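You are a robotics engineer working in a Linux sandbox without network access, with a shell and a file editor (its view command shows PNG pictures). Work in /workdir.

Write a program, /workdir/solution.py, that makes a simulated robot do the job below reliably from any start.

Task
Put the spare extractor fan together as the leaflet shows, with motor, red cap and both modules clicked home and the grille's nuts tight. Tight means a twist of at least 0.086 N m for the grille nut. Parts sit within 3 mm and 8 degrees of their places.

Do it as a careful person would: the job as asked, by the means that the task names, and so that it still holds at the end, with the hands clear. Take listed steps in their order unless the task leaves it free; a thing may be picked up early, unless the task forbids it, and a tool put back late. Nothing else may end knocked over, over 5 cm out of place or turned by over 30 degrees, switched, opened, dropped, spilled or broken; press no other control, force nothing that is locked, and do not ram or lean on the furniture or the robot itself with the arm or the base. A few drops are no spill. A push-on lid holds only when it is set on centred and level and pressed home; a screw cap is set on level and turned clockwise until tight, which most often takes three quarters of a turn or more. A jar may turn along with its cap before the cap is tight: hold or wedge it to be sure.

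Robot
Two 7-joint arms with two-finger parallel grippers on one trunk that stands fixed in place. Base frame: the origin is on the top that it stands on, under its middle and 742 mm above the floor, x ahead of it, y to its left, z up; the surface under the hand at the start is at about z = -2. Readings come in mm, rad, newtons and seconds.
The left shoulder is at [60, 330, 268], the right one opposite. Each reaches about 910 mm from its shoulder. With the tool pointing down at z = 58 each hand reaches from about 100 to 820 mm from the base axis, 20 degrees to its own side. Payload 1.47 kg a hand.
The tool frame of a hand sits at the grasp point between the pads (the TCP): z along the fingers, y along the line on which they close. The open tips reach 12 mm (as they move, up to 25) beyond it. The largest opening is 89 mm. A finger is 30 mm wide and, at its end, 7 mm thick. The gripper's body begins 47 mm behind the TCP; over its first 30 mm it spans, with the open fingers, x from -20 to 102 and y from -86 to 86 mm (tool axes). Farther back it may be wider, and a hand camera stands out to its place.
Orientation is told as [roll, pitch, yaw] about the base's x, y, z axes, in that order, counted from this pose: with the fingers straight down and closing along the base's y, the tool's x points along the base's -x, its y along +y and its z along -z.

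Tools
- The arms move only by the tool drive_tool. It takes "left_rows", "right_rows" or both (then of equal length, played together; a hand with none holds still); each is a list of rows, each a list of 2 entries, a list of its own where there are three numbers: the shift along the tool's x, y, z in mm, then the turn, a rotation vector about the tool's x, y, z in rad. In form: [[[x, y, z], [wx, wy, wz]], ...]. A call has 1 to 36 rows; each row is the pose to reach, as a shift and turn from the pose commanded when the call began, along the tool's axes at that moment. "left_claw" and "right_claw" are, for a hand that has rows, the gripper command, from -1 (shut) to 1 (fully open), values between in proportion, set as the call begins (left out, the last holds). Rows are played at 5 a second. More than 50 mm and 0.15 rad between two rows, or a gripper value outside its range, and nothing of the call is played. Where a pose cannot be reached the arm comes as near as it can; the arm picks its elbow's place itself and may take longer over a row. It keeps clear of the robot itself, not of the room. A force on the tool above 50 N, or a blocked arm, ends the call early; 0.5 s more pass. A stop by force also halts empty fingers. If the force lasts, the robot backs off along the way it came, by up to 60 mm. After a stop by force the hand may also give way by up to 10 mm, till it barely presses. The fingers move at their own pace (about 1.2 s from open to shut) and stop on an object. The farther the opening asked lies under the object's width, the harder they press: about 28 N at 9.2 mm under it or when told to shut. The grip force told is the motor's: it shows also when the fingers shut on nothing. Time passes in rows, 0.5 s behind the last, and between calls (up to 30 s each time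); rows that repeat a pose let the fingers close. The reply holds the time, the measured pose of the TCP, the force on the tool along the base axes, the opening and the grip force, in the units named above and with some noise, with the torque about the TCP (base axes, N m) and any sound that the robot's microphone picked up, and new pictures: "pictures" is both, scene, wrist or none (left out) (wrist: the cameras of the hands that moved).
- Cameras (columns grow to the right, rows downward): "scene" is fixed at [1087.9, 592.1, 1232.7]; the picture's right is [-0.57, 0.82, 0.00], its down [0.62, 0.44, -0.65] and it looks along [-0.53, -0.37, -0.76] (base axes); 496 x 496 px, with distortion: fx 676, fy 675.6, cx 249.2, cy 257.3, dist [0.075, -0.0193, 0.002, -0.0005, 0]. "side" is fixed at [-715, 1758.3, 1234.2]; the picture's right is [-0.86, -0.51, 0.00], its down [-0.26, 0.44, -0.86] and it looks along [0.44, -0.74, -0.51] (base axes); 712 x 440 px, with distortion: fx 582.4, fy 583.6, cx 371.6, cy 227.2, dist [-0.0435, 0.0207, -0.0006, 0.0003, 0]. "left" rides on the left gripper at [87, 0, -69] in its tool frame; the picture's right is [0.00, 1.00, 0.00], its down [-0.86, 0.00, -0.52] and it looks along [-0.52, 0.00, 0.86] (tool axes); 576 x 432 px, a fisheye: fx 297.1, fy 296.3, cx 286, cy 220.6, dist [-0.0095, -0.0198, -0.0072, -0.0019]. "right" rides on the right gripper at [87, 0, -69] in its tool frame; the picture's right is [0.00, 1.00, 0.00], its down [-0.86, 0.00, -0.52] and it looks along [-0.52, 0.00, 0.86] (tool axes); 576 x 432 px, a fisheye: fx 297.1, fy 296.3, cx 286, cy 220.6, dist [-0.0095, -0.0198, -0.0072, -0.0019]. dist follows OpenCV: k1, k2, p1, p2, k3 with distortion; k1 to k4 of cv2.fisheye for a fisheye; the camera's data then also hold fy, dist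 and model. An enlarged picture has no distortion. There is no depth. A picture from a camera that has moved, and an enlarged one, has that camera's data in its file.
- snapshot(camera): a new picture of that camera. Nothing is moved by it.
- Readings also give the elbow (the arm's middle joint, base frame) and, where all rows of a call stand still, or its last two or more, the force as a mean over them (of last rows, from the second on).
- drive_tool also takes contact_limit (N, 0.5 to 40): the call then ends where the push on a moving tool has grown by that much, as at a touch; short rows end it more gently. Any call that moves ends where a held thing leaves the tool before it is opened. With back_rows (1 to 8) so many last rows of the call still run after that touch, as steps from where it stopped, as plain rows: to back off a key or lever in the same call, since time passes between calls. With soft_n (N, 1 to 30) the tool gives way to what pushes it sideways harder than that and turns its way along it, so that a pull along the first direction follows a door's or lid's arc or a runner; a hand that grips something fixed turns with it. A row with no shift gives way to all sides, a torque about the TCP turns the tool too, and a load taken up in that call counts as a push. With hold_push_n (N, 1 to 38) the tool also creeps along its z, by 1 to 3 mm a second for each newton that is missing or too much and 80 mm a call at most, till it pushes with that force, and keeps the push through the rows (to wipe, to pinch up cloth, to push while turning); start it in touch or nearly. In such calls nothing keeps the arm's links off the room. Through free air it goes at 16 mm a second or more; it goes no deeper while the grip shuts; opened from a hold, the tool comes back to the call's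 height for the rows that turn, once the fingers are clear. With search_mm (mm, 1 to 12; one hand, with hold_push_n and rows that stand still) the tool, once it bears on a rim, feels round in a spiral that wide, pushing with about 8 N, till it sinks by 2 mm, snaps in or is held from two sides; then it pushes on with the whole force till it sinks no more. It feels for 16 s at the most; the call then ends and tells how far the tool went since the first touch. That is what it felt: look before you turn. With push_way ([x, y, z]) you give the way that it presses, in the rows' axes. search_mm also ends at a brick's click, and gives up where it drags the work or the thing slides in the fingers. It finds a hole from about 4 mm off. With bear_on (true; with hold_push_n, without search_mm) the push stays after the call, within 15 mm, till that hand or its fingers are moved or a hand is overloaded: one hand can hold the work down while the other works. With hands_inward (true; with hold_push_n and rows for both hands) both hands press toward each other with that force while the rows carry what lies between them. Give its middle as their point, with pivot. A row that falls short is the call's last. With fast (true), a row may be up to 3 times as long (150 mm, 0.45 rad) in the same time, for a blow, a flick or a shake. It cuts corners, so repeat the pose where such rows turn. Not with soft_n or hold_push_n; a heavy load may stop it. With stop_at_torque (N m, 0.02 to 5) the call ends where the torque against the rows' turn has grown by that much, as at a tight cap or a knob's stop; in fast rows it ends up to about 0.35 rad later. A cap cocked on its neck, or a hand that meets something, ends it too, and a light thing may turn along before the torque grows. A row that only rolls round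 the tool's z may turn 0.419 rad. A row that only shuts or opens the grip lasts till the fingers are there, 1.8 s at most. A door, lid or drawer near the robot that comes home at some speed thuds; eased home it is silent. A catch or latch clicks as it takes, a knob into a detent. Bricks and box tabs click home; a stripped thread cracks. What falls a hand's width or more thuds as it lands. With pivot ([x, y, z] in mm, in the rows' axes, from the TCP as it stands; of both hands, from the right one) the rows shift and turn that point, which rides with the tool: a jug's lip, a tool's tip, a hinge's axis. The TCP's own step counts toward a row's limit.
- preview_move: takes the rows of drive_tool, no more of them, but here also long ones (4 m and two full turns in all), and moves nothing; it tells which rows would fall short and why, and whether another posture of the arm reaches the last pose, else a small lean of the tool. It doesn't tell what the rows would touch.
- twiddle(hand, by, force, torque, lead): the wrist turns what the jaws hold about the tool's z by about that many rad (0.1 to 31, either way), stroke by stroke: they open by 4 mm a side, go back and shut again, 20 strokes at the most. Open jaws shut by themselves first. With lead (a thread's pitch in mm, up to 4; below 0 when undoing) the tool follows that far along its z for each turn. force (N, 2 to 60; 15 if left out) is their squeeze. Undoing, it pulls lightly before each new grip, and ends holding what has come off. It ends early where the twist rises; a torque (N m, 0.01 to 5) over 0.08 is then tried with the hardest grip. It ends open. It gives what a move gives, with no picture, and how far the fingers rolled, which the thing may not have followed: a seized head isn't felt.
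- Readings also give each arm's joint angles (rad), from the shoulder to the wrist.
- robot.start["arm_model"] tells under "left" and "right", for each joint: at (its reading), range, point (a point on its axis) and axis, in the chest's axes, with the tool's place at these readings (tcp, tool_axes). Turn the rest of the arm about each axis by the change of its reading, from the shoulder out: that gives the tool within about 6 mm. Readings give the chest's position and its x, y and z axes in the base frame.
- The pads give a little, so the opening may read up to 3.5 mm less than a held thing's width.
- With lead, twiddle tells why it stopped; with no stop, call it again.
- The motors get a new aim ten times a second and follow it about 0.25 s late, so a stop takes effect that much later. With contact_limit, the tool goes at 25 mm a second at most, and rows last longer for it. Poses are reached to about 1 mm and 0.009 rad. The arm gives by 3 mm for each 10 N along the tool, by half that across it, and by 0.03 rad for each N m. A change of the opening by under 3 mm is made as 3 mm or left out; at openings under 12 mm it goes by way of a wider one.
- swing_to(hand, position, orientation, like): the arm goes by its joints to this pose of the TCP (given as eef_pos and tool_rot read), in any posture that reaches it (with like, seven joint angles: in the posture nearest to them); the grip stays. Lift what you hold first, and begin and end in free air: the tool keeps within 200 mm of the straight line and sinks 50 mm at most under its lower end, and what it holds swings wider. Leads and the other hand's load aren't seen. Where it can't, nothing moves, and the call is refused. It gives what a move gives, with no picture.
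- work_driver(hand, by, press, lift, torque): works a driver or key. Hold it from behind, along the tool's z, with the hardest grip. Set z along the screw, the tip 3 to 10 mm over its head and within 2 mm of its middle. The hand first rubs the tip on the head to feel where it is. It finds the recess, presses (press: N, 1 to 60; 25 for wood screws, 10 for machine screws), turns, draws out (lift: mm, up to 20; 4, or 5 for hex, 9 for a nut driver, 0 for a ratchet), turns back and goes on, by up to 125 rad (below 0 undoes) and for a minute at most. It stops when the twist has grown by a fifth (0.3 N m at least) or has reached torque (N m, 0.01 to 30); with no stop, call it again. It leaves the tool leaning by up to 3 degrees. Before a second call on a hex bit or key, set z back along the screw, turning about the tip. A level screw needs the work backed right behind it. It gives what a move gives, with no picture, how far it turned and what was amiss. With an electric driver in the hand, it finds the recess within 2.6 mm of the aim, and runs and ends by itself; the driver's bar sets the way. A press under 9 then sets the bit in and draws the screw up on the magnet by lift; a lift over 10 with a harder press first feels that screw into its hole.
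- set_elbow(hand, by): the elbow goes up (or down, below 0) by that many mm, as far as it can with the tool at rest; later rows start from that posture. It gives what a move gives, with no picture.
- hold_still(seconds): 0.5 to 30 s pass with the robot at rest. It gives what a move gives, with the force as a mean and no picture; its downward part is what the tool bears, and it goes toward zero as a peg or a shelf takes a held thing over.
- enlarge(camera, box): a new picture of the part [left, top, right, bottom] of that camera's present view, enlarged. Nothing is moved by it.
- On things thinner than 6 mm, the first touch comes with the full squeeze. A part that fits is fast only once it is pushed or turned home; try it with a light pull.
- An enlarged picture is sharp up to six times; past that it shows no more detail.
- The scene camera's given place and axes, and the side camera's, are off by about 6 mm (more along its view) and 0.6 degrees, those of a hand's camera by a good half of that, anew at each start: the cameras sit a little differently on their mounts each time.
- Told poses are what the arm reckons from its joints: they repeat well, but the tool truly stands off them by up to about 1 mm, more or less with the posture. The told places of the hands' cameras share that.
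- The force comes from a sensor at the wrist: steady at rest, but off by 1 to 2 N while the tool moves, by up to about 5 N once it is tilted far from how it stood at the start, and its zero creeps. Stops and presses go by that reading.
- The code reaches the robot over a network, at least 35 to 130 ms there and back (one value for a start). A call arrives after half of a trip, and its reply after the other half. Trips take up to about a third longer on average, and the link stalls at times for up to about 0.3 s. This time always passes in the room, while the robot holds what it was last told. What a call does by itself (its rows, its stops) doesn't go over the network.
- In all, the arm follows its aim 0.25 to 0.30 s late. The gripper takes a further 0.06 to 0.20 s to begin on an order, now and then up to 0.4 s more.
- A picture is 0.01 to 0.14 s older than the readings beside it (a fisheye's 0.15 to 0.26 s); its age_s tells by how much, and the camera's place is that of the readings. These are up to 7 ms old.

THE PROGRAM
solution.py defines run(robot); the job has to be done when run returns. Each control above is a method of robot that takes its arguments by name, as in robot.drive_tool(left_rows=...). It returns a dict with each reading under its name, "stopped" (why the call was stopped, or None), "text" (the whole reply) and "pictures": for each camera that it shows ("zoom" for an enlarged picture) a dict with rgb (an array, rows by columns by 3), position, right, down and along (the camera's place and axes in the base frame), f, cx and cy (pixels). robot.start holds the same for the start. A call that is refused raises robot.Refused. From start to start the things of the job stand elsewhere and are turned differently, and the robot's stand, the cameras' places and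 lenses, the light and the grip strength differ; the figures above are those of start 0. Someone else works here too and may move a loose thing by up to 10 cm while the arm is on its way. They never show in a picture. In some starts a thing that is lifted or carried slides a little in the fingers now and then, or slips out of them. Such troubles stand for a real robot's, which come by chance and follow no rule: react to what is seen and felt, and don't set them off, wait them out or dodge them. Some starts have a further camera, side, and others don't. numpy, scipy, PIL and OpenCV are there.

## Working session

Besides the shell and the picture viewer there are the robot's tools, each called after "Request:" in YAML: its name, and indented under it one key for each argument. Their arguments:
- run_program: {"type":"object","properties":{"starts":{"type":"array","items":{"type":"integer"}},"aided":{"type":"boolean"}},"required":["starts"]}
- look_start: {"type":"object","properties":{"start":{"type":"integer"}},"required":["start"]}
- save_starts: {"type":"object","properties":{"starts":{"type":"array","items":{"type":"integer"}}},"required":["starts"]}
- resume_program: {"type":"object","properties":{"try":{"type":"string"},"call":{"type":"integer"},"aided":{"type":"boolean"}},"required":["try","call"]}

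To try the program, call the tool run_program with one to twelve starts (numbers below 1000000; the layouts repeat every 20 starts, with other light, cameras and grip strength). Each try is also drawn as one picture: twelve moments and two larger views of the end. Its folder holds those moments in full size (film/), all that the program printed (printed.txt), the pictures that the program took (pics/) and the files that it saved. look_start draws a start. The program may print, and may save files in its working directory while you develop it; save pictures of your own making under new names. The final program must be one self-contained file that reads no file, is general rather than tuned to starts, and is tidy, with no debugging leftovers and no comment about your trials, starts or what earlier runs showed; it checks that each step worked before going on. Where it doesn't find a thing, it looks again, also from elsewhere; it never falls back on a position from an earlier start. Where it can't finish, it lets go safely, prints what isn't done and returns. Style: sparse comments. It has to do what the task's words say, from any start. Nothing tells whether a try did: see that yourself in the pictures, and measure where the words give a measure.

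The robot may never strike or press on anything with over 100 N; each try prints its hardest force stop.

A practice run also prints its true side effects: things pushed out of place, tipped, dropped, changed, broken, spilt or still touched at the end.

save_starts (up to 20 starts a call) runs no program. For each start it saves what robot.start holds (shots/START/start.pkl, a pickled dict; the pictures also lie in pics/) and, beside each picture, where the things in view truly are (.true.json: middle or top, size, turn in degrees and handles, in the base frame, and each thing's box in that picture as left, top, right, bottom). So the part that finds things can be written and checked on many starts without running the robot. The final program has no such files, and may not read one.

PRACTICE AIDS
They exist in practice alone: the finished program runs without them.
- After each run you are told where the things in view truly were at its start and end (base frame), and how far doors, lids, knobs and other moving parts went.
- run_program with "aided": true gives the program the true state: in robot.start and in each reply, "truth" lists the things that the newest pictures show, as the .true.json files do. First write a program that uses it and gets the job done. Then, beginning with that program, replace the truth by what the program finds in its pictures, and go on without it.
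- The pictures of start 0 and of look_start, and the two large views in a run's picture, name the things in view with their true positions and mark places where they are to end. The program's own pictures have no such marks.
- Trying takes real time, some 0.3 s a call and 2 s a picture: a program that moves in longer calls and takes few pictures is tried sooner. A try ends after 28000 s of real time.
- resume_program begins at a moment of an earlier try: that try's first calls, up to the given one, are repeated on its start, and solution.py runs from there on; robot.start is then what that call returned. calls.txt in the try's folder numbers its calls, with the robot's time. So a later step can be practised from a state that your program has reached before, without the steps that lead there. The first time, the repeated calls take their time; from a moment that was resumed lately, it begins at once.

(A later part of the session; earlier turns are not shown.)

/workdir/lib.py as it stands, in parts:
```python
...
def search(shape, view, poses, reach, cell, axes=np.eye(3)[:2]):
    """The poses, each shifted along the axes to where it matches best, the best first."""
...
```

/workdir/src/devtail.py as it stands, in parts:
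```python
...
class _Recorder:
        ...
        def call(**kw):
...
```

```bash
cd /workdir && sed -n 1,400p src/f_job.py
```

```text
# ---------------------------------------------------------------- the job

CLEARANCE = 12
TIPS = 24.5
PLAY = 16
STROKE = 2.5
THREAD_PITCH = 1
GRIPPED_PUSH = 15
HARDEST_PUSH = 40
HOLD_DOWN = 9
TIGHT = 0.086
TIPPING = 1.1
SLIDES = sorted((abs(down) / 80 + abs(aside) / 40 + abs(tip) / 2, down, aside, tip)
                for down in np.arange(-3, 14, 1.5) for aside in range(-6, 7, 2) for tip in np.arange(-3, 4) / 10)


@dataclass(eq=False)
class Step:
    """A part and its seat in the housing.

    entry: how far over its seat it meets the rim; rest: how far over it a light push may leave it;
    tips: the height of the finger tips on it; grips: its width for each turn of the hand against it;
    thumb: for a part that clicks, the opening of the fingers that press it and the height at which they bear.
    """
    name: str
    shape: Shape
    seat: np.ndarray
    entry: float
    rest: float
    tips: float
    grips: dict
    thumb: tuple = None


@dataclass
class Load:
    """A part in the fingers: its pose in the tool frame, its width and the place that it came from."""
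    shape: Shape
    pose: np.ndarray
    width: float
    origin: np.ndarray


@dataclass
class Grip:
    """A way to take a part: the tool's pose against it, its width there, and a cost."""
    tool: np.ndarray
    width: float
    cost: float


@dataclass
class Notes:
    """What has been learnt about the part in work.

    lost_at: where it left the fingers; surveys: the first views from each place;
    neighbours: points on the other loose parts; tried: points to which the fingers went in vain.
    """
    lost_at: np.ndarray = None
    surveys: dict = field(default_factory=dict)
    neighbours: list = field(default_factory=list)
    tried: list = field(default_factory=list)


def all_round(width):
    return {k * PI / 6: width for k in range(12)}


def across(length):
    return {0: 24, PI: 24, PI / 2: length, -PI / 2: length}


BESIDE_PLUG = {a + b: 40 for a in (0, PI) for b in (0, -0.4, 0.4)}
INNER_STEPS = [Step('motor', MOTOR, frame(z=4), 14, 4.5, 18, BESIDE_PLUG, (20, 30)),
               Step('impeller', IMPELLER, frame(z=36), 30, 2, 13, all_round(37.3)),
               Step('red cap', CAP, frame(z=58.5), 7.5, 5.5, 2.5, all_round(24), (0, 15.6)),
               Step('damp sensor module', SENSOR, frame(0, -73, 36), 14, 10, 20, across(32), (14, 33)),
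               Step('timer module', TIMER, frame(0, 73, 36), 14, 10, 20, across(44), (14, 33))]
OUTER_STEPS = [Step('grille', GRILLE, frame(z=DECK), 15, 2, 31, {0.64: 40, 0.64 + PI: 40}),
               Step('first nut', NUT, frame(*STUDS[0], LID), 12, 8.5, 3, all_round(26)),
               Step('second nut', NUT, frame(*STUDS[1], LID), 12, 8.5, 3, all_round(26))]
STEPS = INNER_STEPS + OUTER_STEPS


def standing_grips(step):
    """Grips with which the part can be put in; close to its shoulder the hand has to lean."""
    for turn, width in step.grips.items():
        for lean in (0, 0.12, -0.12, -0.2, -0.28, -0.36):
            tips = frame(0, 0, max(step.tips + 8 * abs(lean), 1.5 + 15 * abs(lean)), turn, lean)
            yield Grip(tips @ frame(z=TIPS) @ FINGERS_DOWN, width, 2.5 * bool(lean) + 6 * abs(lean))


def tipped(held, yaw):
    """The tool's turn, with this yaw, that brings the held part near enough to upright."""
    turns = [tool_pose([0, 0, 0, yaw, pitch]) for pitch in np.linspace(0, TIPPING, 12)]
    return min(turns, key=lambda tool: max(0.3, tilt_of(tool @ held)))


def lying_grips(step, pose):
    """Grips across a part that has tipped over. The hand can raise only the end on its camera's side."""
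    shape = step.shape
    handles = [(min(15, shape.height / 2), step.grips if shape.period == PI else all_round(step.grips[0]), 0)]
    if shape is MOTOR:
        handles.append((50, all_round(8), 2))
    lowest = shape.points(pose)[:, 2].min()
    for (along, widths, extra), lean, depth in product(handles, (0, -0.15, -0.33, -0.5), (12, 4)):
        x, y, z = apply(pose, [0, 0, along])
        for turn, width in widths.items():
            closing = (pose @ frame(yaw=turn))[:3, 1]
            tips = frame(x, y, z, np.arctan2(-closing[0], closing[1]), lean)
            tool = inv(pose) @ tips @ frame(z=max(-depth, lowest + 2 - 15 * lean - z) + TIPS) @ FINGERS_DOWN
            tilt_left = max(0.3, tilt_of(tipped(inv(tool), 0) @ inv(tool)))
            yield Grip(tool, width, extra + 8 * abs(closing[2]) + 6 * tilt_left - lean - depth / 8)


def crowding(solids, aim, points):
    """A cost for solids of the hand that come close to the points at this aim."""
    points = apply(inv(tool_pose(aim)), points)
    room = min((points @ planes[:, :3].T + planes[:, 3]).max(1).min() for planes in solids)
    return max(0, 6 - room) / 3


def headroom(solids, aim, points):
    """How far the solids of the hand can go down from this aim and still keep clear of the points."""
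    back = inv(tool_pose(aim))
    spans = [crossing(apply(back, points), back[:3, 2], planes, CLEARANCE) for planes in solids]
    return min(enter[enter < leave].min(initial=np.inf) for enter, leave in spans)


class Job:
    def __init__(self, robot):
        self.robot = robot
        self.left, self.right = Hand(robot, 'left'), Hand(robot, 'right')
        self.housing = None
        self.done = []
        self.notes = Notes()

    def other(self, hand):
        return self.left if hand is self.right else self.right

    def assembly(self):
        """The solids of the housing and of the parts in it, with their poses."""
        if self.housing is None:
            return []
        return [(HOUSING.solids, self.housing)] + [(s.shape.solids, self.housing @ s.seat) for s in self.done]

    def top(self):
        """What shows of the fan from above, and its pose on the housing."""
        covered = any(step.shape is GRILLE for step in self.done)
        return (GRILLE, frame(z=DECK)) if covered else (HOUSING, frame())

    def roof(self):
        return LID if self.top()[0] is GRILLE else DECK

    def fan_points(self):
        """Points on the fan that the hands should keep clear of."""
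        walls = np.vstack([outline(150, 190, 0, n=14)[:, :3], corners(150, 190, 0), ring(48, 0)[:, :3]])
        points = [walls + [0, 0, z] for z in range(self.roof() - 6, 0, -20)]
        points += [np.c_[STUDS, [z, z]] for z in (60, 75, STUD_TIP)]
        points += [apply(s.seat, ring(min(s.shape.radius, 19), s.shape.height - 4)[:, :3]) for s in self.done]
        return apply(self.housing, np.vstack(points))

    def sits(self, step, pose):
        """Whether a part with this pose has gone into its seat."""
        seat = self.housing @ step.seat
        return gap(pose, seat) < 4.5 and tilt_of(pose) < 0.12 and -5 < pose[2, 3] - seat[2, 3] < step.rest

    # -- moving

    def move(self, hand, *aims, **options):
        stopped = hand.go(*aims, **options)
        self.check_load(hand)
        if stopped:
            raise Mishap(f'the {hand.name} hand was stopped: {stopped}')

    def check_load(self, hand):
        if hand.load and hand.opening < hand.load.width - 5:
            name, self.notes.lost_at, hand.load = hand.load.shape.name, hand.held(), None
            raise Mishap(f'the {name} slipped out of the fingers')

    def travel(self, hand, aim, **options):
        """Up, across and down."""
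        height = max(aim[2], min(hand.aim[2], HIGH))
        self.move(hand, hand.at_height(height), np.r_[aim[:2], height, aim[3:]], aim, settle=2, **options)

    def carry(self, hand, step, goal):
        """Carry the part just clear of the fan and of the other loose parts, so that it cannot fall far."""
        batch = INNER_STEPS if step in INNER_STEPS else OUTER_STEPS
        floor = max([TRAY_RIM] + [TRAY + later.shape.height for later in batch[batch.index(step) + 1:]])
        part = np.vstack([apply(hand.load.pose, ring(step.shape.radius, z)[:, :3]) for z in (0, step.shape.height)])
        solids, fan = [hull(part), CAMERA, *gripper_solids(hand.opening)], self.fan_points() + [0, 0, 6]

        def least_height(aim):
            over_floor = apply(tool_pose(aim), part)[:, 2].min() - hand.table - floor
            return aim[2] - min(over_floor - CLEARANCE, headroom(solids, aim, fan))

        def route(detour):
            midway = (hand.aim + goal) / 2 + [detour, 0, 0, 0, 0, 0]
            path = np.array([hand.aim, *hand.path([midway, goal], 15, 0.11)])
            least = [least_height(aim) for aim in path]
            path[:, 2] = [max(hand.aim[2] + 16, *least[:k + 2]) for k in range(len(path))]
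            return path

        lowest = min(map(route, (0, 30, 60)), key=lambda path: np.sum((path[:, 2] - hand.aim[2]) ** 2))
        self.move(hand, *lowest, np.r_[goal[:2], max(goal[2], least_height(goal)), goal[3:]], step=16, settle=2)

    def park(self, hand):
        aim = hand.aim_for(*hand.rest)
        if norm(aim - hand.aim) > 5:
            self.travel(hand, aim)

    def let_go(self, hand):
        hand.ease_off()
        if hand.load:
            self.notes.lost_at, hand.load = hand.held(), None
        hand.set_opening(hand.opening + 12)

    def strain(self, hand, aim):
        """How awkward a pose is: near the robot, the housing, the leaflet's side or the wrist's stops."""
        camera = apply(frame(*aim), [-100, 0, 0])[:2]
        posts = norm(camera - [[60, 330], [60, -330], [-20, 0]], axis=1)
        turn = hand.wrist_turn(aim[:2], aim[3])
        strain = np.sum((170 - posts).clip(0) / 15) + max(0, camera[0] - self.housing[0, 3] - 70) / 25
        ends = apply(frame(*aim), [[0, 0, -TIPS], [-110, 0, 47], [-110, 0, 110]])
        strain += max(0, max(ends[:, 0] - 0.7 * ends[:, 2]) - self.housing[0, 3] - 150) / 3
        strain += 6 * max(0, 0.3 - turn, turn - 5.7)
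        wrist = apply(frame(*aim), [0, 0, 247])
        strain += max(0, 135 - np.hypot(norm(wrist[:2] - hand.shoulder) - 76, wrist[2] - 268)) / 3
        marks = np.vstack([outline(150, 190, DECK)[:, :3], corners(150, 190, DECK), np.c_[STUDS, [STUD_TIP] * 2]])
        return strain + crowding(HAND_BULK, aim, apply(self.housing, marks))

    def clutter(self, solids, aim):
        obstacles = [*self.notes.neighbours, *self.notes.tried, self.fan_points()]
        return sum(crowding(solids, aim, points) for points in obstacles)

    # -- looking

    def with_blockers(self, hand, view, shape):
        """The view, with all that is known to stand in the way of seeing the shape."""
        if hand.load:
            view.blockers.append((hand.load.shape.solids, hand.held()))
        view.blockers += [b for b in self.assembly() if b[0] is not shape.solids]
        return view

    def survey(self, hand, first_y):
        """Pairs of views of the table, from one place after the other."""
        for x, y in ((335, first_y), (335, 230 - first_y), (400, 400), (300, first_y - 60), (335, -130)):
            views = []
            for aside in (-70, 70):
                side = hand.side * (y + aside)
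                yaw = np.arctan2(side - hand.shoulder[1], x - 60) + 0.3 * hand.side if y > 200 else 0
                self.travel(hand, hand.aim_for(x, side, HIGH, yaw, 0.18), opening=None if hand.load else 89)
                views.append(hand.snapshot())
            yield views

    def find_housing(self, hand):
        shape, base = self.top()
        table, heights = (-5, (-14, 0, 14)) if hand.table is None else (hand.table, (0,))
        for views in self.survey(hand, 60):
            for spot in spots(shape, views, table + base[2, 3]):
                pose, share = match(shape, hand.zoom(shape.middle(spot), 150), spot, 15, heights=heights)
                if share > 0.66:
                    self.set_housing(pose @ inv(base))
                    return
        raise GiveUp('the housing was not found')

    def set_housing(self, pose):
        yaw = yaw_of(pose)
        if self.top()[0] is GRILLE:
            yaw = yaw_of(self.housing) + wrap(yaw - yaw_of(self.housing), PI)
        self.housing = frame(*pose[:3, 3], yaw)

    def feel_table(self, hand):
        """The table's height, from a touch on a free corner of the housing."""
        x, y, z = apply(self.housing, [53, 68, DECK + TIPS + 25])
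        self.travel(hand, hand.aim_for(x, y, z, yaw_of(self.housing) - PI / 2), opening=16)
        hand.go(hand.at_height(z - 50), step=3, contact_limit=3)
        hand.press(LIGHT)
        table = hand.at[2] - tip_reach(hand.opening) - DECK
        hand.ease_off()
        self.move(hand, hand.at_height(170), settle=2)
        return table

    def calibrate(self, hand):
        """Learn the table's height, and from views of the housing how the camera sits on its mount."""
        for _ in range(4):
            if self.housing is None:
                self.find_housing(hand)
            views, fits = [], []
            for yaw, z, aside in ((0.1, 220, 0), (1.3, 170, 50), (2.6, 170, -50)):
                x, y, _ = apply(frame(*self.housing[:2, 3], 0, yaw * hand.side), [15, aside * hand.side, 0])
                self.travel(hand, hand.aim_for(x, y, z, yaw * hand.side), opening=89)
                views.append(self.with_blockers(hand, hand.zoom(apply(self.housing, [0, 0, DECK]), 130), HOUSING))
                fits.append(match(HOUSING, views[-1], self.housing, 25, 0.2, range(-30, 31, 6)))
            fits, shares = zip(*fits)
            _, self.housing, misfit = solve_mount(views, fits, fits[1][2, 3])
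            if misfit < 0.5 and min(shares) > 0.7:
                table = self.feel_table(hand)
                view = self.with_blockers(hand, hand.snapshot(), HOUSING)
                error, self.housing, _ = solve_mount(views, fits, table)
                view.pose = view.pose @ error
                if match(HOUSING, view, self.housing, 3, 0)[1] > 0.7:
                    hand.mount_error, hand.table = error, table
                    return
            self.housing = None
        raise GiveUp(f'the {hand.name} camera could not be calibrated')

    def locate_housing(self, hand, view):
        """Measure the housing afresh; tells whether it is still about where it was."""
        shape, base = self.top()
        self.with_blockers(hand, view, shape)
        guess = frame(*self.housing[:2, 3], hand.table, yaw_of(self.housing)) @ base
        for reach, span in ((8, 0.12), (30, 0.5)):
            pose, share = match(shape, view, guess, reach, span)
            if share > 0.72:
                self.set_housing(pose @ inv(base))
                return True
        return False

    def inspect(self, hand, shape, guess):
        """The pose of a part that may lie in any way, from close views all round; None if it is not there."""
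        x, y, z = shape.middle(guess)
        above = [x, y, max(z + 110, hand.table + 150) + shape.size / 4]
        aims = [hand.aim_for(*apply(frame(*above, yaw), [-80, 0, 0]), yaw) for yaw in np.arange(12) * PI / 6]
        views = {}
        for apart, aim in product((1.9, 1.0), sorted(aims, key=lambda aim: self.strain(hand, aim))):
            new = len(views) < 3 and all(abs(wrap(aim[3] - yaw)) > apart for yaw in views)
            if new and self.strain(hand, aim) < (5 if len(views) < 2 else 1) and hand.reaches(aim):
                self.travel(hand, aim, opening=89)
                views[aim[3]] = self.with_blockers(hand, hand.zoom(shape.middle(guess), shape.size + 38), shape)
        if len(views) < 2:
            return None
        pose, share = match_any_way(shape, list(views.values()), guess)
        return pose if share > (0.65 if shape.size < 30 else 0.55) else None

    def likely_places(self, hand, step, earlier, views):
        """Where a part that has left the fingers may lie: in its seat, on the fan or beside it."""
        places, lost_at = [self.housing @ step.seat], self.notes.lost_at
        for level in (TRAY, self.roof()):
            z = hand.table + level
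            for place in spots(step.shape, views, z) + changes(earlier, views, lost_at, z):
                off_fan = max(abs(inv(self.housing) @ place)[:2, 3] - [75, 95])
                new = all(norm((place - known)[:3, 3]) > 20 for known in places)
                if new and (off_fan > 0 if level == TRAY else off_fan < 15):
                    places.append(place)
        return sorted(places, key=lambda place: gap(place, lost_at))[:6]

    def pick_out(self, hand, step, earlier, views):
        """The part's pose if it is at one of the places that the views suggest."""
        shape = step.shape
        if self.notes.lost_at is None:
            doubtful = []
            for spot in spots(shape, views, hand.table + TRAY):
                pose, share = match(shape, hand.zoom(shape.middle(spot), shape.radius + 40), spot, 28)
                if share > 0.75:
                    return pose
                doubtful.append((-share, spot))
            places = [spot for _, spot in sorted(doubtful, key=itemgetter(0))[:3]]
        else:
            places = self.likely_places(hand, step, earlier, views)
        taken = [self.housing @ other.seat for other in self.done if other.shape is shape]
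        for place in places:
            pose = self.inspect(hand, shape, place)
            if pose is not None and all(gap(pose, seat) > 15 for seat in taken):
                return pose
        return None

    def find_part(self, hand, step):
        """The part's pose. Also notes where the other loose parts are."""
        for station, views in enumerate(self.survey(hand, 230)):
            if self.notes.lost_at is not None:
                self.locate_housing(hand, views[0])
            views = [self.with_blockers(hand, view, step.shape) for view in views]
            pose = self.pick_out(hand, step, self.notes.surveys.setdefault(station, views), views)
            if pose is not None:
                self.notes.neighbours = [apply(place, ring(other.radius, min(other.height, 35))[:, :3])
                                         for other in {s.shape for s in STEPS if s not in self.done} - {GRILLE}
                                         for place in spots(other, views, hand.table + TRAY)[:1 + (other is NUT)]
                                         if gap(place, pose) > 30]
                return pose
        raise GiveUp(f'the {step.name} was not found')

    def measure_part(self, hand, shape, guess, loose=True):
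        """The part's pose from one view; where it stands on something flat, that tells its distance."""
        view = self.with_blockers(hand, hand.zoom(shape.middle(guess), shape.size + 20), shape)
        pose, share = refine(shape, [view], match(shape, view, guess, 6, 0)[0], [3, 3, 3, 0.005, 0.005, 0.02])
        if share < 0.6:
            raise Mishap(f'the {shape.name} is not where it was')
        level = min(hand.table + np.array([0, TRAY, self.roof()]), key=lambda z: abs(z - pose[2, 3]))
        if loose and tilt_of(pose) < 0.05 and abs(level - pose[2, 3]) < 4:
            return sunk(frame(*pose[:3, 3], yaw_of(pose)), view, level)
        return pose

    def look_in_hand(self, hand):
        """Measure afresh how the part sits in the fingers, where it may have slid or tipped."""
        shape, pose, axes = hand.load.shape, hand.held(), hand.tool[:3, :3]
        view = hand.snapshot() if shape is GRILLE else hand.zoom(shape.middle(pose), shape.size + 16)
        pads, best = hand.tool @ frame(z=TIPS - 6), 0
        lifted = norm(pose[:3, 3] - hand.load.origin[:3, 3]) > 10
        spread = [0.25, 0.3, 1] if lifted else [1, 0.3, 0.2]
```

```bash
cd /workdir && sed -n 400,700p src/f_job.py
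```

```text
        spread = [0.25, 0.3, 1] if lifted else [1, 0.3, 0.2]
        for doubt, down, aside, tip in SLIDES:
            if best > 0.88 - doubt:
                break
            guess = frame(z=-down) @ pads @ frame(aside, pitch=tip) @ inv(pads) @ pose
            fit, share = refine(shape, [view], guess, spread + [0.005, 0.02, 0.03], 1, axes)
            if share - doubt > max(best, 0.45):
                best, hand.load.pose = share - doubt, inv(hand.tool) @ fit
        if not best:
            raise Mishap(f'the {shape.name} does not sit right in the fingers')

    # -- taking

    def best_seating(self, hand, step, held, yaw):
        """The part's turn in its seat that suits the hand best, and its cost."""
        ways = []
        for k, turn in enumerate(step.shape.symmetries()):
            aim = hand.aim_at(self.housing @ step.seat @ turn @ inv(held))
            cost = self.strain(hand, aim) + 0.3 * abs(aim[3] - yaw) + 3 * bool(k and step.shape.period)
            if step.shape is NUT:
                cost += 3 * max(0, hand.wrist_turn(aim[:2], aim[3]) - 1.2)
            ways.append((cost, turn))
        return min(ways, key=itemgetter(0))

    def best_grip(self, hand, step, pose):
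        def cost(grip):
            aim = hand.aim_at(pose @ grip.tool)
            total = grip.cost + self.strain(hand, aim) + 0.15 * abs(aim[3] - hand.aim[3]) + 4 * abs(aim[5])
            total += 2 * self.clutter(solids[grip.width], aim)
            if standing:
                total += self.best_seating(hand, step, inv(grip.tool), aim[3])[0] + 20 * max(0, -0.4 - aim[4])
            return total

        standing = step.shape.stands(pose)
        grips = list(standing_grips(step) if standing else lying_grips(step, pose))
        solids = {width: [CAMERA, *gripper_solids(width + PLAY)] for width in {grip.width for grip in grips}}
        for grip in sorted(grips, key=cost)[:20]:
            aim = hand.aim_at(pose @ grip.tool)
            if hand.reaches(np.r_[aim[:2], hand.aim[2], aim[3:]], aim):
                return grip
        raise GiveUp(f'the {step.name} is out of reach')

    def take(self, hand, step, pose):
        shape, fallen = step.shape, self.notes.lost_at is not None
        pose = shape.turned_like(pose, self.notes.lost_at if fallen else frame())
        grip, standing = self.best_grip(hand, step, pose), shape.stands(pose)
        depth, opening = shape.height - step.tips if standing else 35, grip.width + PLAY
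        care = {'contact_limit': 4} if fallen else {}
        if not hand.free_places or standing and not fallen:
            hand.free_places.append(np.r_[shape.middle(pose)[:2], hand.table + TRAY])

        def over(height):
            tool = pose @ grip.tool
            between_fingers = [0, 0, 1] - tool[2, 1] * tool[:3, 1]
            return hand.aim_at(frame(*height * between_fingers) @ tool)

        self.travel(hand, over(150), opening=89)
        pose = self.measure_part(hand, shape, pose)
        self.notes.tried.append(apply(pose @ grip.tool, corners(20, opening + 7, tip_reach(opening))))
        self.move(hand, over(depth + 12), opening=opening, settle=2, **care)
        pose = self.measure_part(hand, shape, pose)
        self.move(hand, over(depth + 5), settle=2, **care)
        if hand.go(over(0), step=5, contact_limit=6) and hand.at[2] > over(8 if fallen else 2)[2]:
            raise Mishap(f'the fingers met something on their way to the {shape.name}')
        hand.set_opening(grip.width - 12)
        widest = grip.width if standing else np.ptp(shape.points(inv(grip.tool))[:, 1]) + 3
        if not grip.width - 4 < hand.opening < widest + 2:
            raise Mishap(f'the fingers missed the {shape.name}')
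        hand.load = Load(shape, inv(hand.tool) @ pose, hand.opening if standing else grip.width, pose)
        if standing:
            hand.load.pose[1, 3] -= apply(hand.load.pose, [0, 0, step.tips])[1]
            self.look_in_hand(hand)
        self.notes.tried.clear()

    def set_upright(self, hand, step):
        """Tip a part that was taken lying onto its foot, at a place where one has stood."""
        held, aims = hand.load.pose, []
        solids = [hull(step.shape.points(held)), *gripper_solids(hand.opening + 12)]
        for place, turn in product(hand.free_places, (1.3, -1.3, 0.95, -0.95, 1.7, -1.7)):
            tool = tipped(held, hand.yaw_for(place[:2], turn))
            aims.append(hand.aim_at(frame(*place - (tool @ held)[:3, 3]) @ tool))
        for down in sorted(aims, key=lambda aim: self.clutter(solids, aim) + 0.1 * abs(aim[3] - hand.aim[3])):
            above, level = down + [0, 0, 65, 0, 0, 0], np.r_[down[:2], hand.table + 120, down[3], 0, 0]
            if hand.reaches(hand.at_height(level[2]), level, above, down):
                self.carry(hand, step, level)
                self.move(hand, above, step=16, settle=2)
                hand.go(down, step=3, contact_limit=3)
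                hand.press(2)
                self.let_go(hand)
                self.move(hand, above, level + [0, 0, 30, 0, 0, 0], step=25)
                return
        raise Mishap(f'there is no room to set the {step.name} upright')

    def fetch(self, hand, step):
        """Take the part, setting it upright first if it lies; leave it if it is in its seat already."""
        for _ in range(8):
            pose = self.find_part(hand, step)
            if self.sits(step, pose):
                return
            self.take(hand, step, pose)
            if step.shape.stands(pose):
                return
            self.set_upright(hand, step)
        raise GiveUp(f'the {step.name} does not stay upright')

    # -- putting in place

    def side_view(self, watcher):
        """The fan as the free hand sees it."""
        view = watcher.zoom(apply(self.housing, [0, 0, LID]), 140)
        view.blockers.append((HAND_BULK, self.other(watcher).tool))
        return view

    def watch_housing(self, watcher):
        """Bring the free hand close to the housing's side, and measure the housing from there."""
        for _ in range(2):
            x, y = self.housing[:2, 3] + [10, 215 * watcher.side]
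            self.travel(watcher, watcher.aim_for(x, y, 220, 0.1 * watcher.side, 0.3, -0.75 * watcher.side), opening=89)
            if self.locate_housing(watcher, self.side_view(watcher)):
                return
            self.find_housing(watcher)
        raise Mishap('the housing cannot be seen from the side')

    def line_up(self, hand, step):
        """Measure the part against the housing; tells whether that is still there."""
        watcher = self.other(hand)
        if step.shape is not GRILLE:
            return self.locate_housing(hand, hand.snapshot()) or self.locate_housing(watcher, self.side_view(watcher))
        # The grille hides the housing from its own hand.
        pose, share = match(GRILLE, self.side_view(watcher), hand.held(), 8, 0.1, (-3, 0, 3))
        if share > 0.6:
            hand.load.pose = inv(hand.tool) @ pose
        return True

    def insert(self, hand, step):
        """Carry the part over its seat and lower it with a light push."""
        watcher = self.other(hand)
        if step.shape is GRILLE:
            if gap(hand.held(), self.housing) < 200:
                self.carry(hand, step, hand.aim_for(*hand.free_places[0], hand.aim[3]))
            self.watch_housing(watcher)
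        elif not self.locate_housing(watcher, self.side_view(watcher)):
            self.find_housing(hand)
        turn = self.best_seating(hand, step, hand.load.pose, hand.aim[3])[1]
        clear = max(step.entry, (DECK if step in INNER_STEPS else STUD_TIP) - step.seat[2, 3]) + CLEARANCE

        def over(height):
            return hand.aim_at(frame(z=height) @ self.housing @ step.seat @ turn @ inv(hand.load.pose))

        for _ in range(3):
            self.carry(hand, step, over(clear + 4))
            self.look_in_hand(hand)
            if not self.line_up(hand, step):
                self.find_housing(hand)
                self.travel(hand, over(clear + 4), step=25)
            self.move(hand, over(clear - 4), step=16, settle=2)
            hand.go(over(step.entry + 3), step=5, contact_limit=5)
            self.check_load(hand)
            hand.sink(LIGHT)
            if not self.sits(step, hand.held()):
                hand.sink(2 * LIGHT)
            if not self.sits(step, hand.held()):
                hand.press(2 * LIGHT, search_mm=3)
            self.check_load(hand)
            if self.sits(step, hand.held()):
                return
            hand.ease_off()
        raise Mishap(f'the {step.name} did not go in')

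    def leave_in_seat(self, hand, step):
        """Push the part as far as the grip allows, or start its thread, and let it go."""
        if step.thumb and not hand.clicked():
            hand.press(GRIPPED_PUSH)
        elif step.shape is NUT:
            hand.press(LIGHT, 3, 1.6, pivot=hand.load.pose[:3, 3].tolist())
        self.let_go(hand)

    def click_home(self, hand, step):
        """Press the part with the finger tips from above until it clicks."""
        opening, height = step.thumb
        x, y, home = apply(self.housing @ step.seat, [0, 0, height + tip_reach(opening)])
        self.travel(hand, hand.aim_for(x, y, home + step.rest + 6, hand.aim[3]))
        hand.set_opening(opening)
        hand.sink(LIGHT)
        hand.press(GRIPPED_PUSH)
        for _ in range(25):
            if hand.clicked() or hand.force[2] > HARDEST_PUSH or hand.at[2] < home - 4 or hand.push_harder():
                break
        if not hand.clicked() and abs(hand.at[2] - home) > 1.5:
            raise Mishap(f'the {step.name} did not click home')
        hand.ease_off()

    def tightens(self, hand, idle_twist):
        """Go on in small steps, since the hand springs back from a stop; tells whether the twist holds up."""
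        hand.press(HOLD_DOWN, 4)
        proof = 0
        for _ in range(9):
            hand.press(HOLD_DOWN, 1, 0.06)
            proof += sum(hand.twist - idle_twist > margin * TIGHT for margin in (1.25, 1.6))
            if proof >= 5:
                return True
        return False

    def measure_nut(self, hand, xy, slack):
        """Where a nut is on its stud, and how far it still stands over the grille."""
        lid = hand.table + LID
        self.travel(hand, np.r_[xy, lid + 24 + TIPS, hand.aim[3], 0, 0], opening=60)
        nut = self.measure_part(hand, NUT, frame(*xy, lid + slack), loose=False)
        return nut[:2, 3], nut[2, 3] - lid

    def screw_tight(self, hand, step):
        """Run the nut down and tighten it; the push keeps the fan from turning along."""
        xy, slack = self.measure_nut(hand, (self.housing @ step.seat)[:2, 3], 5)
        start = hand.aim_for(*xy, hand.table + LID + 6 + TIPS, hand.yaw_for(xy, 0.15))
        tight = False
        for stroke in range(40):
            hand.roll(hand.aim[3] - start[3])
            self.move(hand, start)
            idle_twist = hand.twist
            hand.set_opening(14)
            if abs(hand.opening - 2 * NUT.radius) > 4:
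                raise Mishap(f'the {step.name} is not on its stud')
            if slack < 1.2:
                tight = hand.press(HOLD_DOWN, 4, STROKE, stop_at_torque=0.1) and self.tightens(hand, idle_twist)
            elif stroke == 0:
                hand.press(LIGHT, 4, STROKE, stop_at_torque=0.08)
            elif hand.roll(STROKE, stop_at_torque=0.08):
                slack = 0
            slack -= THREAD_PITCH * STROKE / 2 / PI
            self.let_go(hand)
            if tight:
                break
        if not tight or self.measure_nut(hand, xy, 1)[1] > 3:
            raise Mishap(f'the {step.name} did not get tight on the grille')

    # -- the course of the job

    def recover(self, hand):
        """Put back what the hand holds and lift it clear."""
        hand.ease_off()
        if hand.load:
            try:
                self.travel(hand, hand.aim_at(frame(z=100) @ hand.load.origin @ inv(hand.load.pose)), step=25)
            except (Mishap, self.robot.Refused) as trouble:
                print(f'While taking a part back: {trouble}.')
        if hand.load:
            hand.go(hand.at_height(hand.table + TIPS), step=4, contact_limit=3)
            hand.press(2)
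        self.let_go(hand)
        hand.withdraw()

    def persist(self, name, action, hand, *details):
        """Do the action with the other hand out of the way, and again after a mishap."""
        for _ in range(7):
            try:
                self.park(self.other(hand))
                return action(hand, *details)
            except (Mishap, self.robot.Refused) as trouble:
                print(f'Trying the {name} again: {trouble}.')
                self.recover(hand)
        raise GiveUp(f'the {name} went wrong too often')

    def fit(self, hand, step):
        self.fetch(hand, step)
        hand.sounds.clear()
        if hand.load:
            self.insert(hand, step)
            self.leave_in_seat(hand, step)
        if step.thumb and not hand.clicked():
            self.click_home(hand, step)
        elif step.shape is NUT:
            self.screw_tight(hand, step)
        hand.withdraw()
        self.done.append(step)
        self.notes = Notes()

    def work(self):
        try:
            for hand in (self.right, self.left):
                self.persist('calibration', self.calibrate, hand)
            for step in STEPS:
                self.persist(step.name, self.fit, self.left if step in INNER_STEPS else self.right, step)
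            print('The fan is put together.')
        except (GiveUp, self.robot.Refused) as reason:
            print(f'Stopped: {reason}. Not done:', ', '.join(s.name for s in STEPS if s not in self.done))
        for hand in (self.left, self.right):
            try:
                self.recover(hand)
                self.park(hand)
            except (Mishap, self.robot.Refused) as trouble:
                print(f'While drawing back: {trouble}.')


def run(robot):
    Job(robot).work()
```

View /workdir/runs/034_start310/film.png

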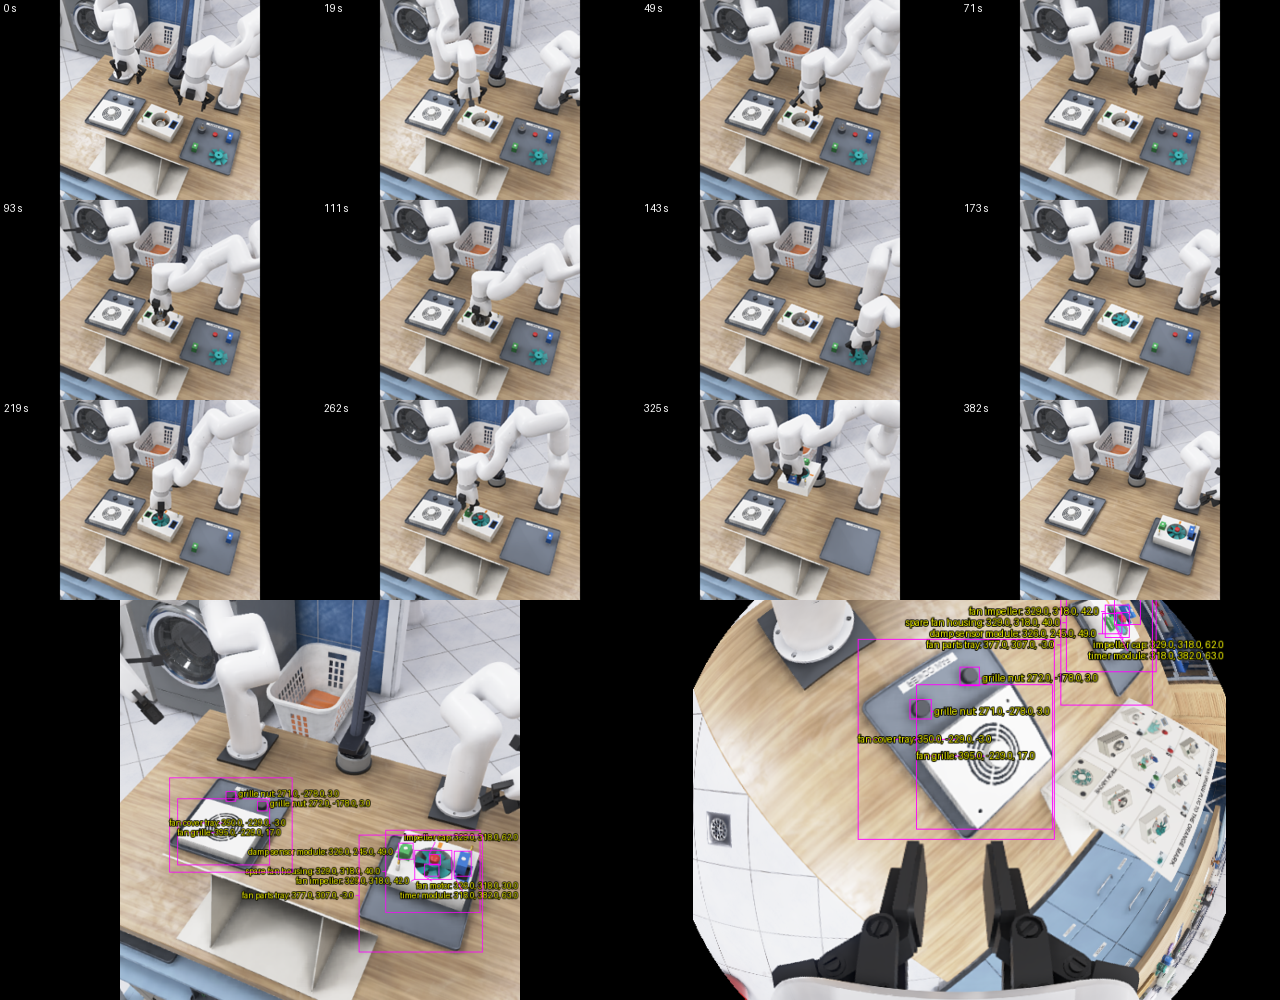

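```bash
cd /workdir && sed -n 150,215p runs/034_start310/calls.txt | cut -c1-170
```

```text
150 237.8 s drive_tool
151 239.2 s drive_tool
152 240.7 s drive_tool
153 240.8 s enlarge
154 240.9 s enlarge
155 248.0 s drive_tool
156 248.1 s enlarge
157 248.2 s snapshot
158 249.5 s drive_tool
159 250.3 s drive_tool
160 252.2 s drive_tool
161 254.0 s drive_tool
162 255.8 s drive_tool
163 257.7 s drive_tool
164 259.5 s drive_tool
165 260.7 s drive_tool
166 262.4 s drive_tool
167 263.6 s drive_tool
168 265.4 s drive_tool
169 267.3 s drive_tool
170 269.1 s drive_tool
171 270.1 s drive_tool
172 271.1 s drive_tool
173 272.2 s drive_tool
174 273.2 s drive_tool
175 274.2 s drive_tool
176 275.3 s drive_tool
177 276.3 s drive_tool
178 278.1 s drive_tool
179 279.8 s drive_tool
180 282.8 s drive_tool
181 282.9 s snapshot
182 285.1 s drive_tool
183 285.2 s snapshot
184 285.5 s enlarge
185 286.1 s preview_move
186 290.3 s drive_tool
187 290.4 s enlarge
188 292.3 s drive_tool
189 292.4 s enlarge
190 293.7 s drive_tool
191 295.1 s drive_tool
192 296.6 s drive_tool
193 296.6 s enlarge
194 296.8 s enlarge
195 302.9 s drive_tool
196 303.0 s enlarge
197 303.2 s snapshot
198 304.5 s drive_tool
199 305.3 s drive_tool
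200 307.1 s drive_tool
201 309.0 s drive_tool
202 314.6 s drive_tool
203 316.5 s drive_tool
204 318.6 s drive_tool
205 318.6 s enlarge
206 320.0 s snapshot
207 320.2 s enlarge
208 325.2 s drive_tool
209 325.3 s snapshot
210 327.5 s drive_tool
211 327.6 s snapshot
212 327.9 s enlarge
213 328.4 s enlarge
214 328.8 s enlarge
215 329.3 s enlarge
```

```bash
cd /workdir && cat show.py && ls runs/034_start310/pics | sed -n 60,110p | tr '\n' ' '
```

```text
"""show.py run cols scale items... ; item = fN (fit) or N (call)"""
import sys,pickle
from c1 import *
import lib
run=sys.argv[1]; st,log=rec.load('runs/'+run); fits=pickle.load(open(f'runs/{run}/fits.pkl','rb'))
SH={s.name:s for s in vars(lib).values() if isinstance(s,Shape)}
pic=lambda n:list(log[n-1][2]['pictures'].values())[0]
L=[];lab=[]
for it in sys.argv[4:]:
    if it[0]=='f':
        who,name,p0,p,sh,vs=fits[int(it[1:])]
        for n,pose,bl in vs[-1:]:
            L.append(draw(SH[name],View(pic(n),pose,bl),p)); lab.append(f'{it} c{n} {who} {sh:.2f}')
    else: L.append(pic(int(it))['rgb']); lab.append(it)
mont(L,'v/m.png',int(sys.argv[2]),float(sys.argv[3]),lab)
107_zoom.png 108_zoom.json 108_zoom.png 111_zoom.json 111_zoom.png 112_left.json 112_left.png 127_left.json 127_left.png 129_left.json 129_left.png 130_zoom.json 130_zoom.png 134_zoom.json 134_zoom.png 136_zoom.json 136_zoom.png 140_zoom.json 140_zoom.png 141_zoom.json 141_zoom.png 144_zoom.json 144_zoom.png 145_left.json 145_left.png 169_left.json 169_left.png 172_left.json 172_left.png 173_zoom.json 173_zoom.png 176_zoom.json 176_zoom.png 178_zoom.json 178_zoom.png 182_zoom.json 182_zoom.png 183_zoom.json 183_zoom.png 186_zoom.json 186_zoom.png 187_left.json 187_left.png 213_left.json 213_left.png 215_left.json 215_left.png 216_zoom.json 216_zoom.png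 219_zoom.json 219_zoom.png 
```

```bash
cd /workdir && cat src/b_models.py && cat src/devtail.py
```

```text
# ---------------------------------------------------------------- the fan's parts

TRAY = 4
TRAY_RIM = 12
DECK = 50
LID = 78
STUD_TIP = 90
STUDS = ((-55, 74), (55, -74))


def hue(degrees, width):
    def cue(rgb):
        h, s, v = cv2.split(cv2.cvtColor(rgb / 255, cv2.COLOR_RGB2HSV))
        return np.clip(2 - abs(wrap(h - degrees, 360)) / width, 0, 1) * np.clip(5 * s - 1.25, 0, 1) * (v > 0.1)
    return cue


def darkness(rgb):
    return -np.log(rgb.max(2) + 10)


def yellowness(rgb):
    return np.log((rgb[..., :2].min(2) + 10) / (rgb[..., 2] + 10)).clip(0.05)


@dataclass
class Blob:
    """From above, the cue is stronger at the inner radius than at the outer one."""
    cue: callable
    height: float
    inner: float
    outer: float


@dataclass(eq=False)
class Shape:
    """A thing's looks, with its origin in the middle of its underside."""
    name: str
    radius: float
    height: float
    period: float
    blob: Blob
    edges: list
    solids: list
    profiles: list = field(default_factory=list)

    @property
    def size(self):
        return max(self.radius, self.height / 2)

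    @property
    def tips_over(self):
        return self.size < 40

    def symmetries(self):
        count = round(2 * PI / self.period) if self.period else 24
        return [frame(yaw=2 * PI * k / count) for k in range(count)]

    def turned_like(self, pose, other):
        """Of the poses that look like this one, that which is turned least against the other."""
        return max((pose @ turn for turn in self.symmetries()), key=lambda alike: np.trace(inv(alike) @ other))

    def stands(self, pose):
        return not self.tips_over or tilt_of(pose) < 0.3

    def middle(self, pose):
        return apply(pose, [0, 0, self.height / 2])

    def points(self, pose):
        return apply(pose, np.vstack(self.edges)[:, :3])

    def facing_edges(self, pose, view):
        eye = apply(inv(pose), view.eye)
        edges = np.vstack(self.edges + [contour(profile, eye) for profile in self.profiles])
        return edges[~hidden(edges[:, :3], eye, self.solids, -0.15)]

    def seen_edges(self, pose, view):
        edges = self.facing_edges(pose, view)
        return edges[view.sees(apply(pose, edges[:, :3]))]


def module(name, length, cue):
    return Shape(name, np.hypot(length, 24) / 2, 34, PI, Blob(cue, 24, 11, length / 2 + 13),
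                 [box_edges(length, 24, 0, 33, n=12), ring(5, 33.8, n=16)], [box(length, 24, 0, 33)])


def blades():
    blade = np.array([[18, -8.2, 3.5], [42.8, -13.2, 1.8], [42.8, 13.2, 10.8], [18, 8.2, 9.1]])
    return [line(*apply(frame(yaw=2 * PI * k / 7 - PI / 2), blade[i:i + 2]), 5) for k in range(7) for i in range(3)]


HOUSING = Shape('housing', 121, DECK, 2 * PI, Blob(darkness, DECK, 42, 54),
                [outline(150, 190, DECK, n=22), ring(48, DECK), outline(53, 33, DECK + 0.4, y=73),
                 outline(41, 33, DECK + 0.4, y=-73), outline(19, 10, DECK + 0.4, x=-59.5, n=5)],
                [box(27, 190, 0, DECK, x=x) for x in (-61.5, 61.5)]
                + [box(150, 47, 0, DECK, y=y) for y in (-71.5, 71.5)]
                + [drum(5, DECK, STUD_TIP, *s) for s in STUDS])
MOTOR = Shape('motor', 24, 62, 2 * PI, Blob(yellowness, 34, 4, 13),
              [ring(19.3, 0.5), ring(19, 30), ring(7, 32, n=24), ring(3.2, 62, n=12),
               box_edges(6, 8.8, 6, 24, x=-21.4, n=5)],
              [drum(20, 0.5, 29), drum(7, 29, 32), drum(4, 32, 61), box(6, 8.8, 6, 24, x=-21.4)],
              [wall(20, 4, 26), wall(4, 36, 58)])
IMPELLER = Shape('impeller', 45, 22, 2 * PI / 7, Blob(hue(174, 12), 10, 24, 52),
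                 [ring(18.9, 21.7), ring(4.3, 21.5, n=20), *blades()], [drum(18.9, 0, 21.5)])
CAP = Shape('red cap', 12, 15.6, 0, Blob(hue(357, 9), 8, 10, 16),
            [ring(12, 0.6), ring(12.1, 8.1), ring(12, 11.1), ring(4.2, 0.3, n=20)],
            [hull(ring(12, 0.6), ring(12, 11.1), ring(7, 15.2), ring(2, 16.5))],
            [wall(12, 1, 10), dome(14.8, 2.35, 0.75)])
TIMER = module('timer module', 44, hue(217, 12))
SENSOR = module('damp sensor module', 32, hue(122, 16))
GRILLE = Shape('grille', 121, 44, PI, Blob(darkness, 28, 46, 54),
               [outline(150, 190, 28, n=30), ring(49.5, 28)] + [ring(3.6, 28, *s, n=12) for s in STUDS],
               [box(150, 190, 0, 28), drum(20, 28, 44)])
NUT = Shape('nut', 13, 16, 0, Blob(darkness, 8, 11, 17),
            [ring(13, 0.2), ring(13, 14.5), ring(11.5, 16), ring(3.3, 0, n=20)],
            [hull(ring(13, 0.2), ring(13, 14.5), ring(11.5, 16))], [wall(13.3, 2, 13)])




# ---- development only
import pickle as _pickle, time as _time, traceback as _tb, sys as _sys
_T = open('trace.txt', 'w')
def _say(*a):
    print(*a, file=_T, flush=True)
def _p6(p):
    return ' '.join(f'{v:.1f}' for v in np.r_[p[:3, 3], np.degrees(Rotation.from_matrix(p[:3, :3]).as_euler('xyz'))])
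class _Recorder:
    def __init__(s, robot):
        s.robot, s.start, s.Refused, s.log = robot, robot.start, robot.Refused, []
    def __getattr__(s, name):
        def call(**kw):
            r = getattr(s.robot, name)(**kw)
            slim = dict(r); slim['pictures'] = {c: {k: v for k, v in p.items() if k != 'rgb'} for c, p in r.get('pictures', {}).items()}
            s.log.append((name, kw, slim))
            for p in r.get('pictures', {}).values(): p['call'] = len(s.log)
            h = kw.get('hand') or ('left' if 'left_rows' in kw else 'right')
            opt = ' '.join(f'{k.replace(h + "_", "")}={len(v) if "rows" in k else round(v, 2) if isinstance(v, float) else v}' for k, v in kw.items() if k not in ('hand', 'push_way', 'pivot'))
            if h + '_eef_pos' in r:
                more = [l for l in r['text'].split('\n') if not l.startswith(('time', 'left_', 'right_', 'chest', 'head pan', 'stops so far', 'left joints', 'right joints'))]
                _say(len(s.log), h[0].upper(), '' if name == 'drive_tool' else name, opt, '>', *r[h + '_eef_pos'], '|', *r[h + '_tool_rot'], 'F', *r.get(h + '_mean force', r[h + '_wrist_force']), 'Tz', r[h + '_wrist_torque'][2], 'w', r[h + '_width'], 'g', r[h + '_grasp_force'], 't', r['time'], *more)
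            elif name == 'preview_move':
                _say(len(s.log), name, r['text'][:150])
            return r
        return call
_fits = []
_refine = refine
def refine(shape, views, pose, *a, **k):
    p, sh = _refine(shape, views, pose, *a, **k)
    who = _sys._getframe(1)
    if who.f_code.co_name in ('match_any_way', 'settle') or who.f_back.f_code.co_name == 'settle': return p, sh
    while who.f_code.co_name in ('match', '<genexpr>', '<listcomp>'): who = who.f_back
    _say('    fit', len(_fits), who.f_code.co_name, shape.name, _p6(p), f'{sh:.2f}')
    _fits.append((who.f_code.co_name, shape.name, pose, p, sh, [(v.picture.get('call'), v.pose, v.blockers) for v in views]))
    return p, sh
def _traced(name, show):
    f = getattr(Job, name)
    def g(self, *a, **k):
        if show is None: _say('==', name, *[x.name for x in a if hasattr(x, 'name')])
        r = f(self, *a, **k)
        if show: _say('  #', name, show(self, r, *a))
        return r
    setattr(Job, name, g)
for _n in ('take', 'insert', 'click_home', 'screw_tight', 'recover', 'find_housing', 'fit', 'set_upright'): _traced(_n, None)
_traced('sits', lambda j, r, s, p: f'{s.name} {r} rel ' + _p6(inv(j.housing @ s.seat) @ p))
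_traced('best_grip', lambda j, r, h, s, p: f'{r.width} ' + _p6(p @ r.tool @ FINGERS_DOWN))
_any = match_any_way
def match_any_way(shape, views, guess):
    t = _time.process_time(); p, sh = _any(shape, views, guess)
    _say('    fit', len(_fits), 'inspect', shape.name, _p6(p), 'tilt', round(np.degrees(tilt_of(p))), 'cpu', round(_time.process_time() - t), f'{sh:.2f}')
    _fits.append(('inspect', shape.name, guess, p, sh, [(v.picture.get('call'), v.pose, v.blockers) for v in views]))
    return p, sh
_traced('calibrate', lambda j, r, h: f'{h.name} mount {_p6(h.mount_error)} housing {_p6(j.housing)}')
_traced('look_in_hand', lambda j, r, h: h.load.shape.name + ' ' + _p6(FINGERS_DOWN @ h.load.pose))
_print = print
def print(*a, **k):
    if 'file' not in k: _print('!!', *a, file=_T, flush=True)
    _print(*a, **k)
_run = run
def run(robot):
    global _REC
    _REC = _Recorder(robot); t0 = _time.time()
    try:
        _run(_REC)
    except Exception:
        _say(_tb.format_exc()); print(_tb.format_exc()[-400:])
    finally:
        st = dict(robot.start); st['pictures'] = {c: {k: v for k, v in p.items() if k != 'rgb'} for c, p in st.get('pictures', {}).items()}
        _pickle.dump((st, _REC.log), open('log.pkl', 'wb')); _pickle.dump(_fits, open('fits.pkl', 'wb'))
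        print('wall', round(_time.time() - t0), 'cpu', round(_time.process_time()))
```

```bash
cd /workdir && ls runs/034_start310/pics/*.png | wc -l; grep -cE 'snapshot|enlarge' runs/034_start310/calls.txt; cat > pm.py <<'EOF'
"""pm.py run cols scale call... : montage of pictures of a clean run, by call number"""
import sys,glob,re,cv2,numpy as np
run=sys.argv[1]; cols=int(sys.argv[2]); sc=float(sys.argv[3])
calls=[int(l.split()[0]) for l in open(f'runs/{run}/calls.txt') if re.search('snapshot|enlarge',l) and l.split()[0].isdigit()]
pics=sorted(glob.glob(f'runs/{run}/pics/*.png'),key=lambda p:int(p.split('/')[-1].split('_')[0]))
pics=pics[len(pics)-len(calls):]
m=dict(zip(calls,pics)); L=[]
for a in sys.argv[4:]:
    im=cv2.imread(m[int(a)]); s=sc*432/im.shape[0]; im=cv2.resize(im,None,fx=s,fy=s,interpolation=cv2.INTER_AREA)
    cv2.putText(im,a,(4,18),0,0.6,(0,255,255),2); L.append(im)
H=max(i.shape[0] for i in L);W=max(i.shape[1] for i in L)
out=np.zeros((H*((len(L)+cols-1)//cols),W*cols,3),np.uint8)
for k,i in enumerate(L): out[k//cols*H:k//cols*H+i.shape[0],k%cols*W:k%cols*W+i.shape[1]]=i
cv2.imwrite('v/m.png',out)
EOF
python3 pm.py 034_start310 3 0.95 189 193 196 197 205 206
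```

```text
91
87
```

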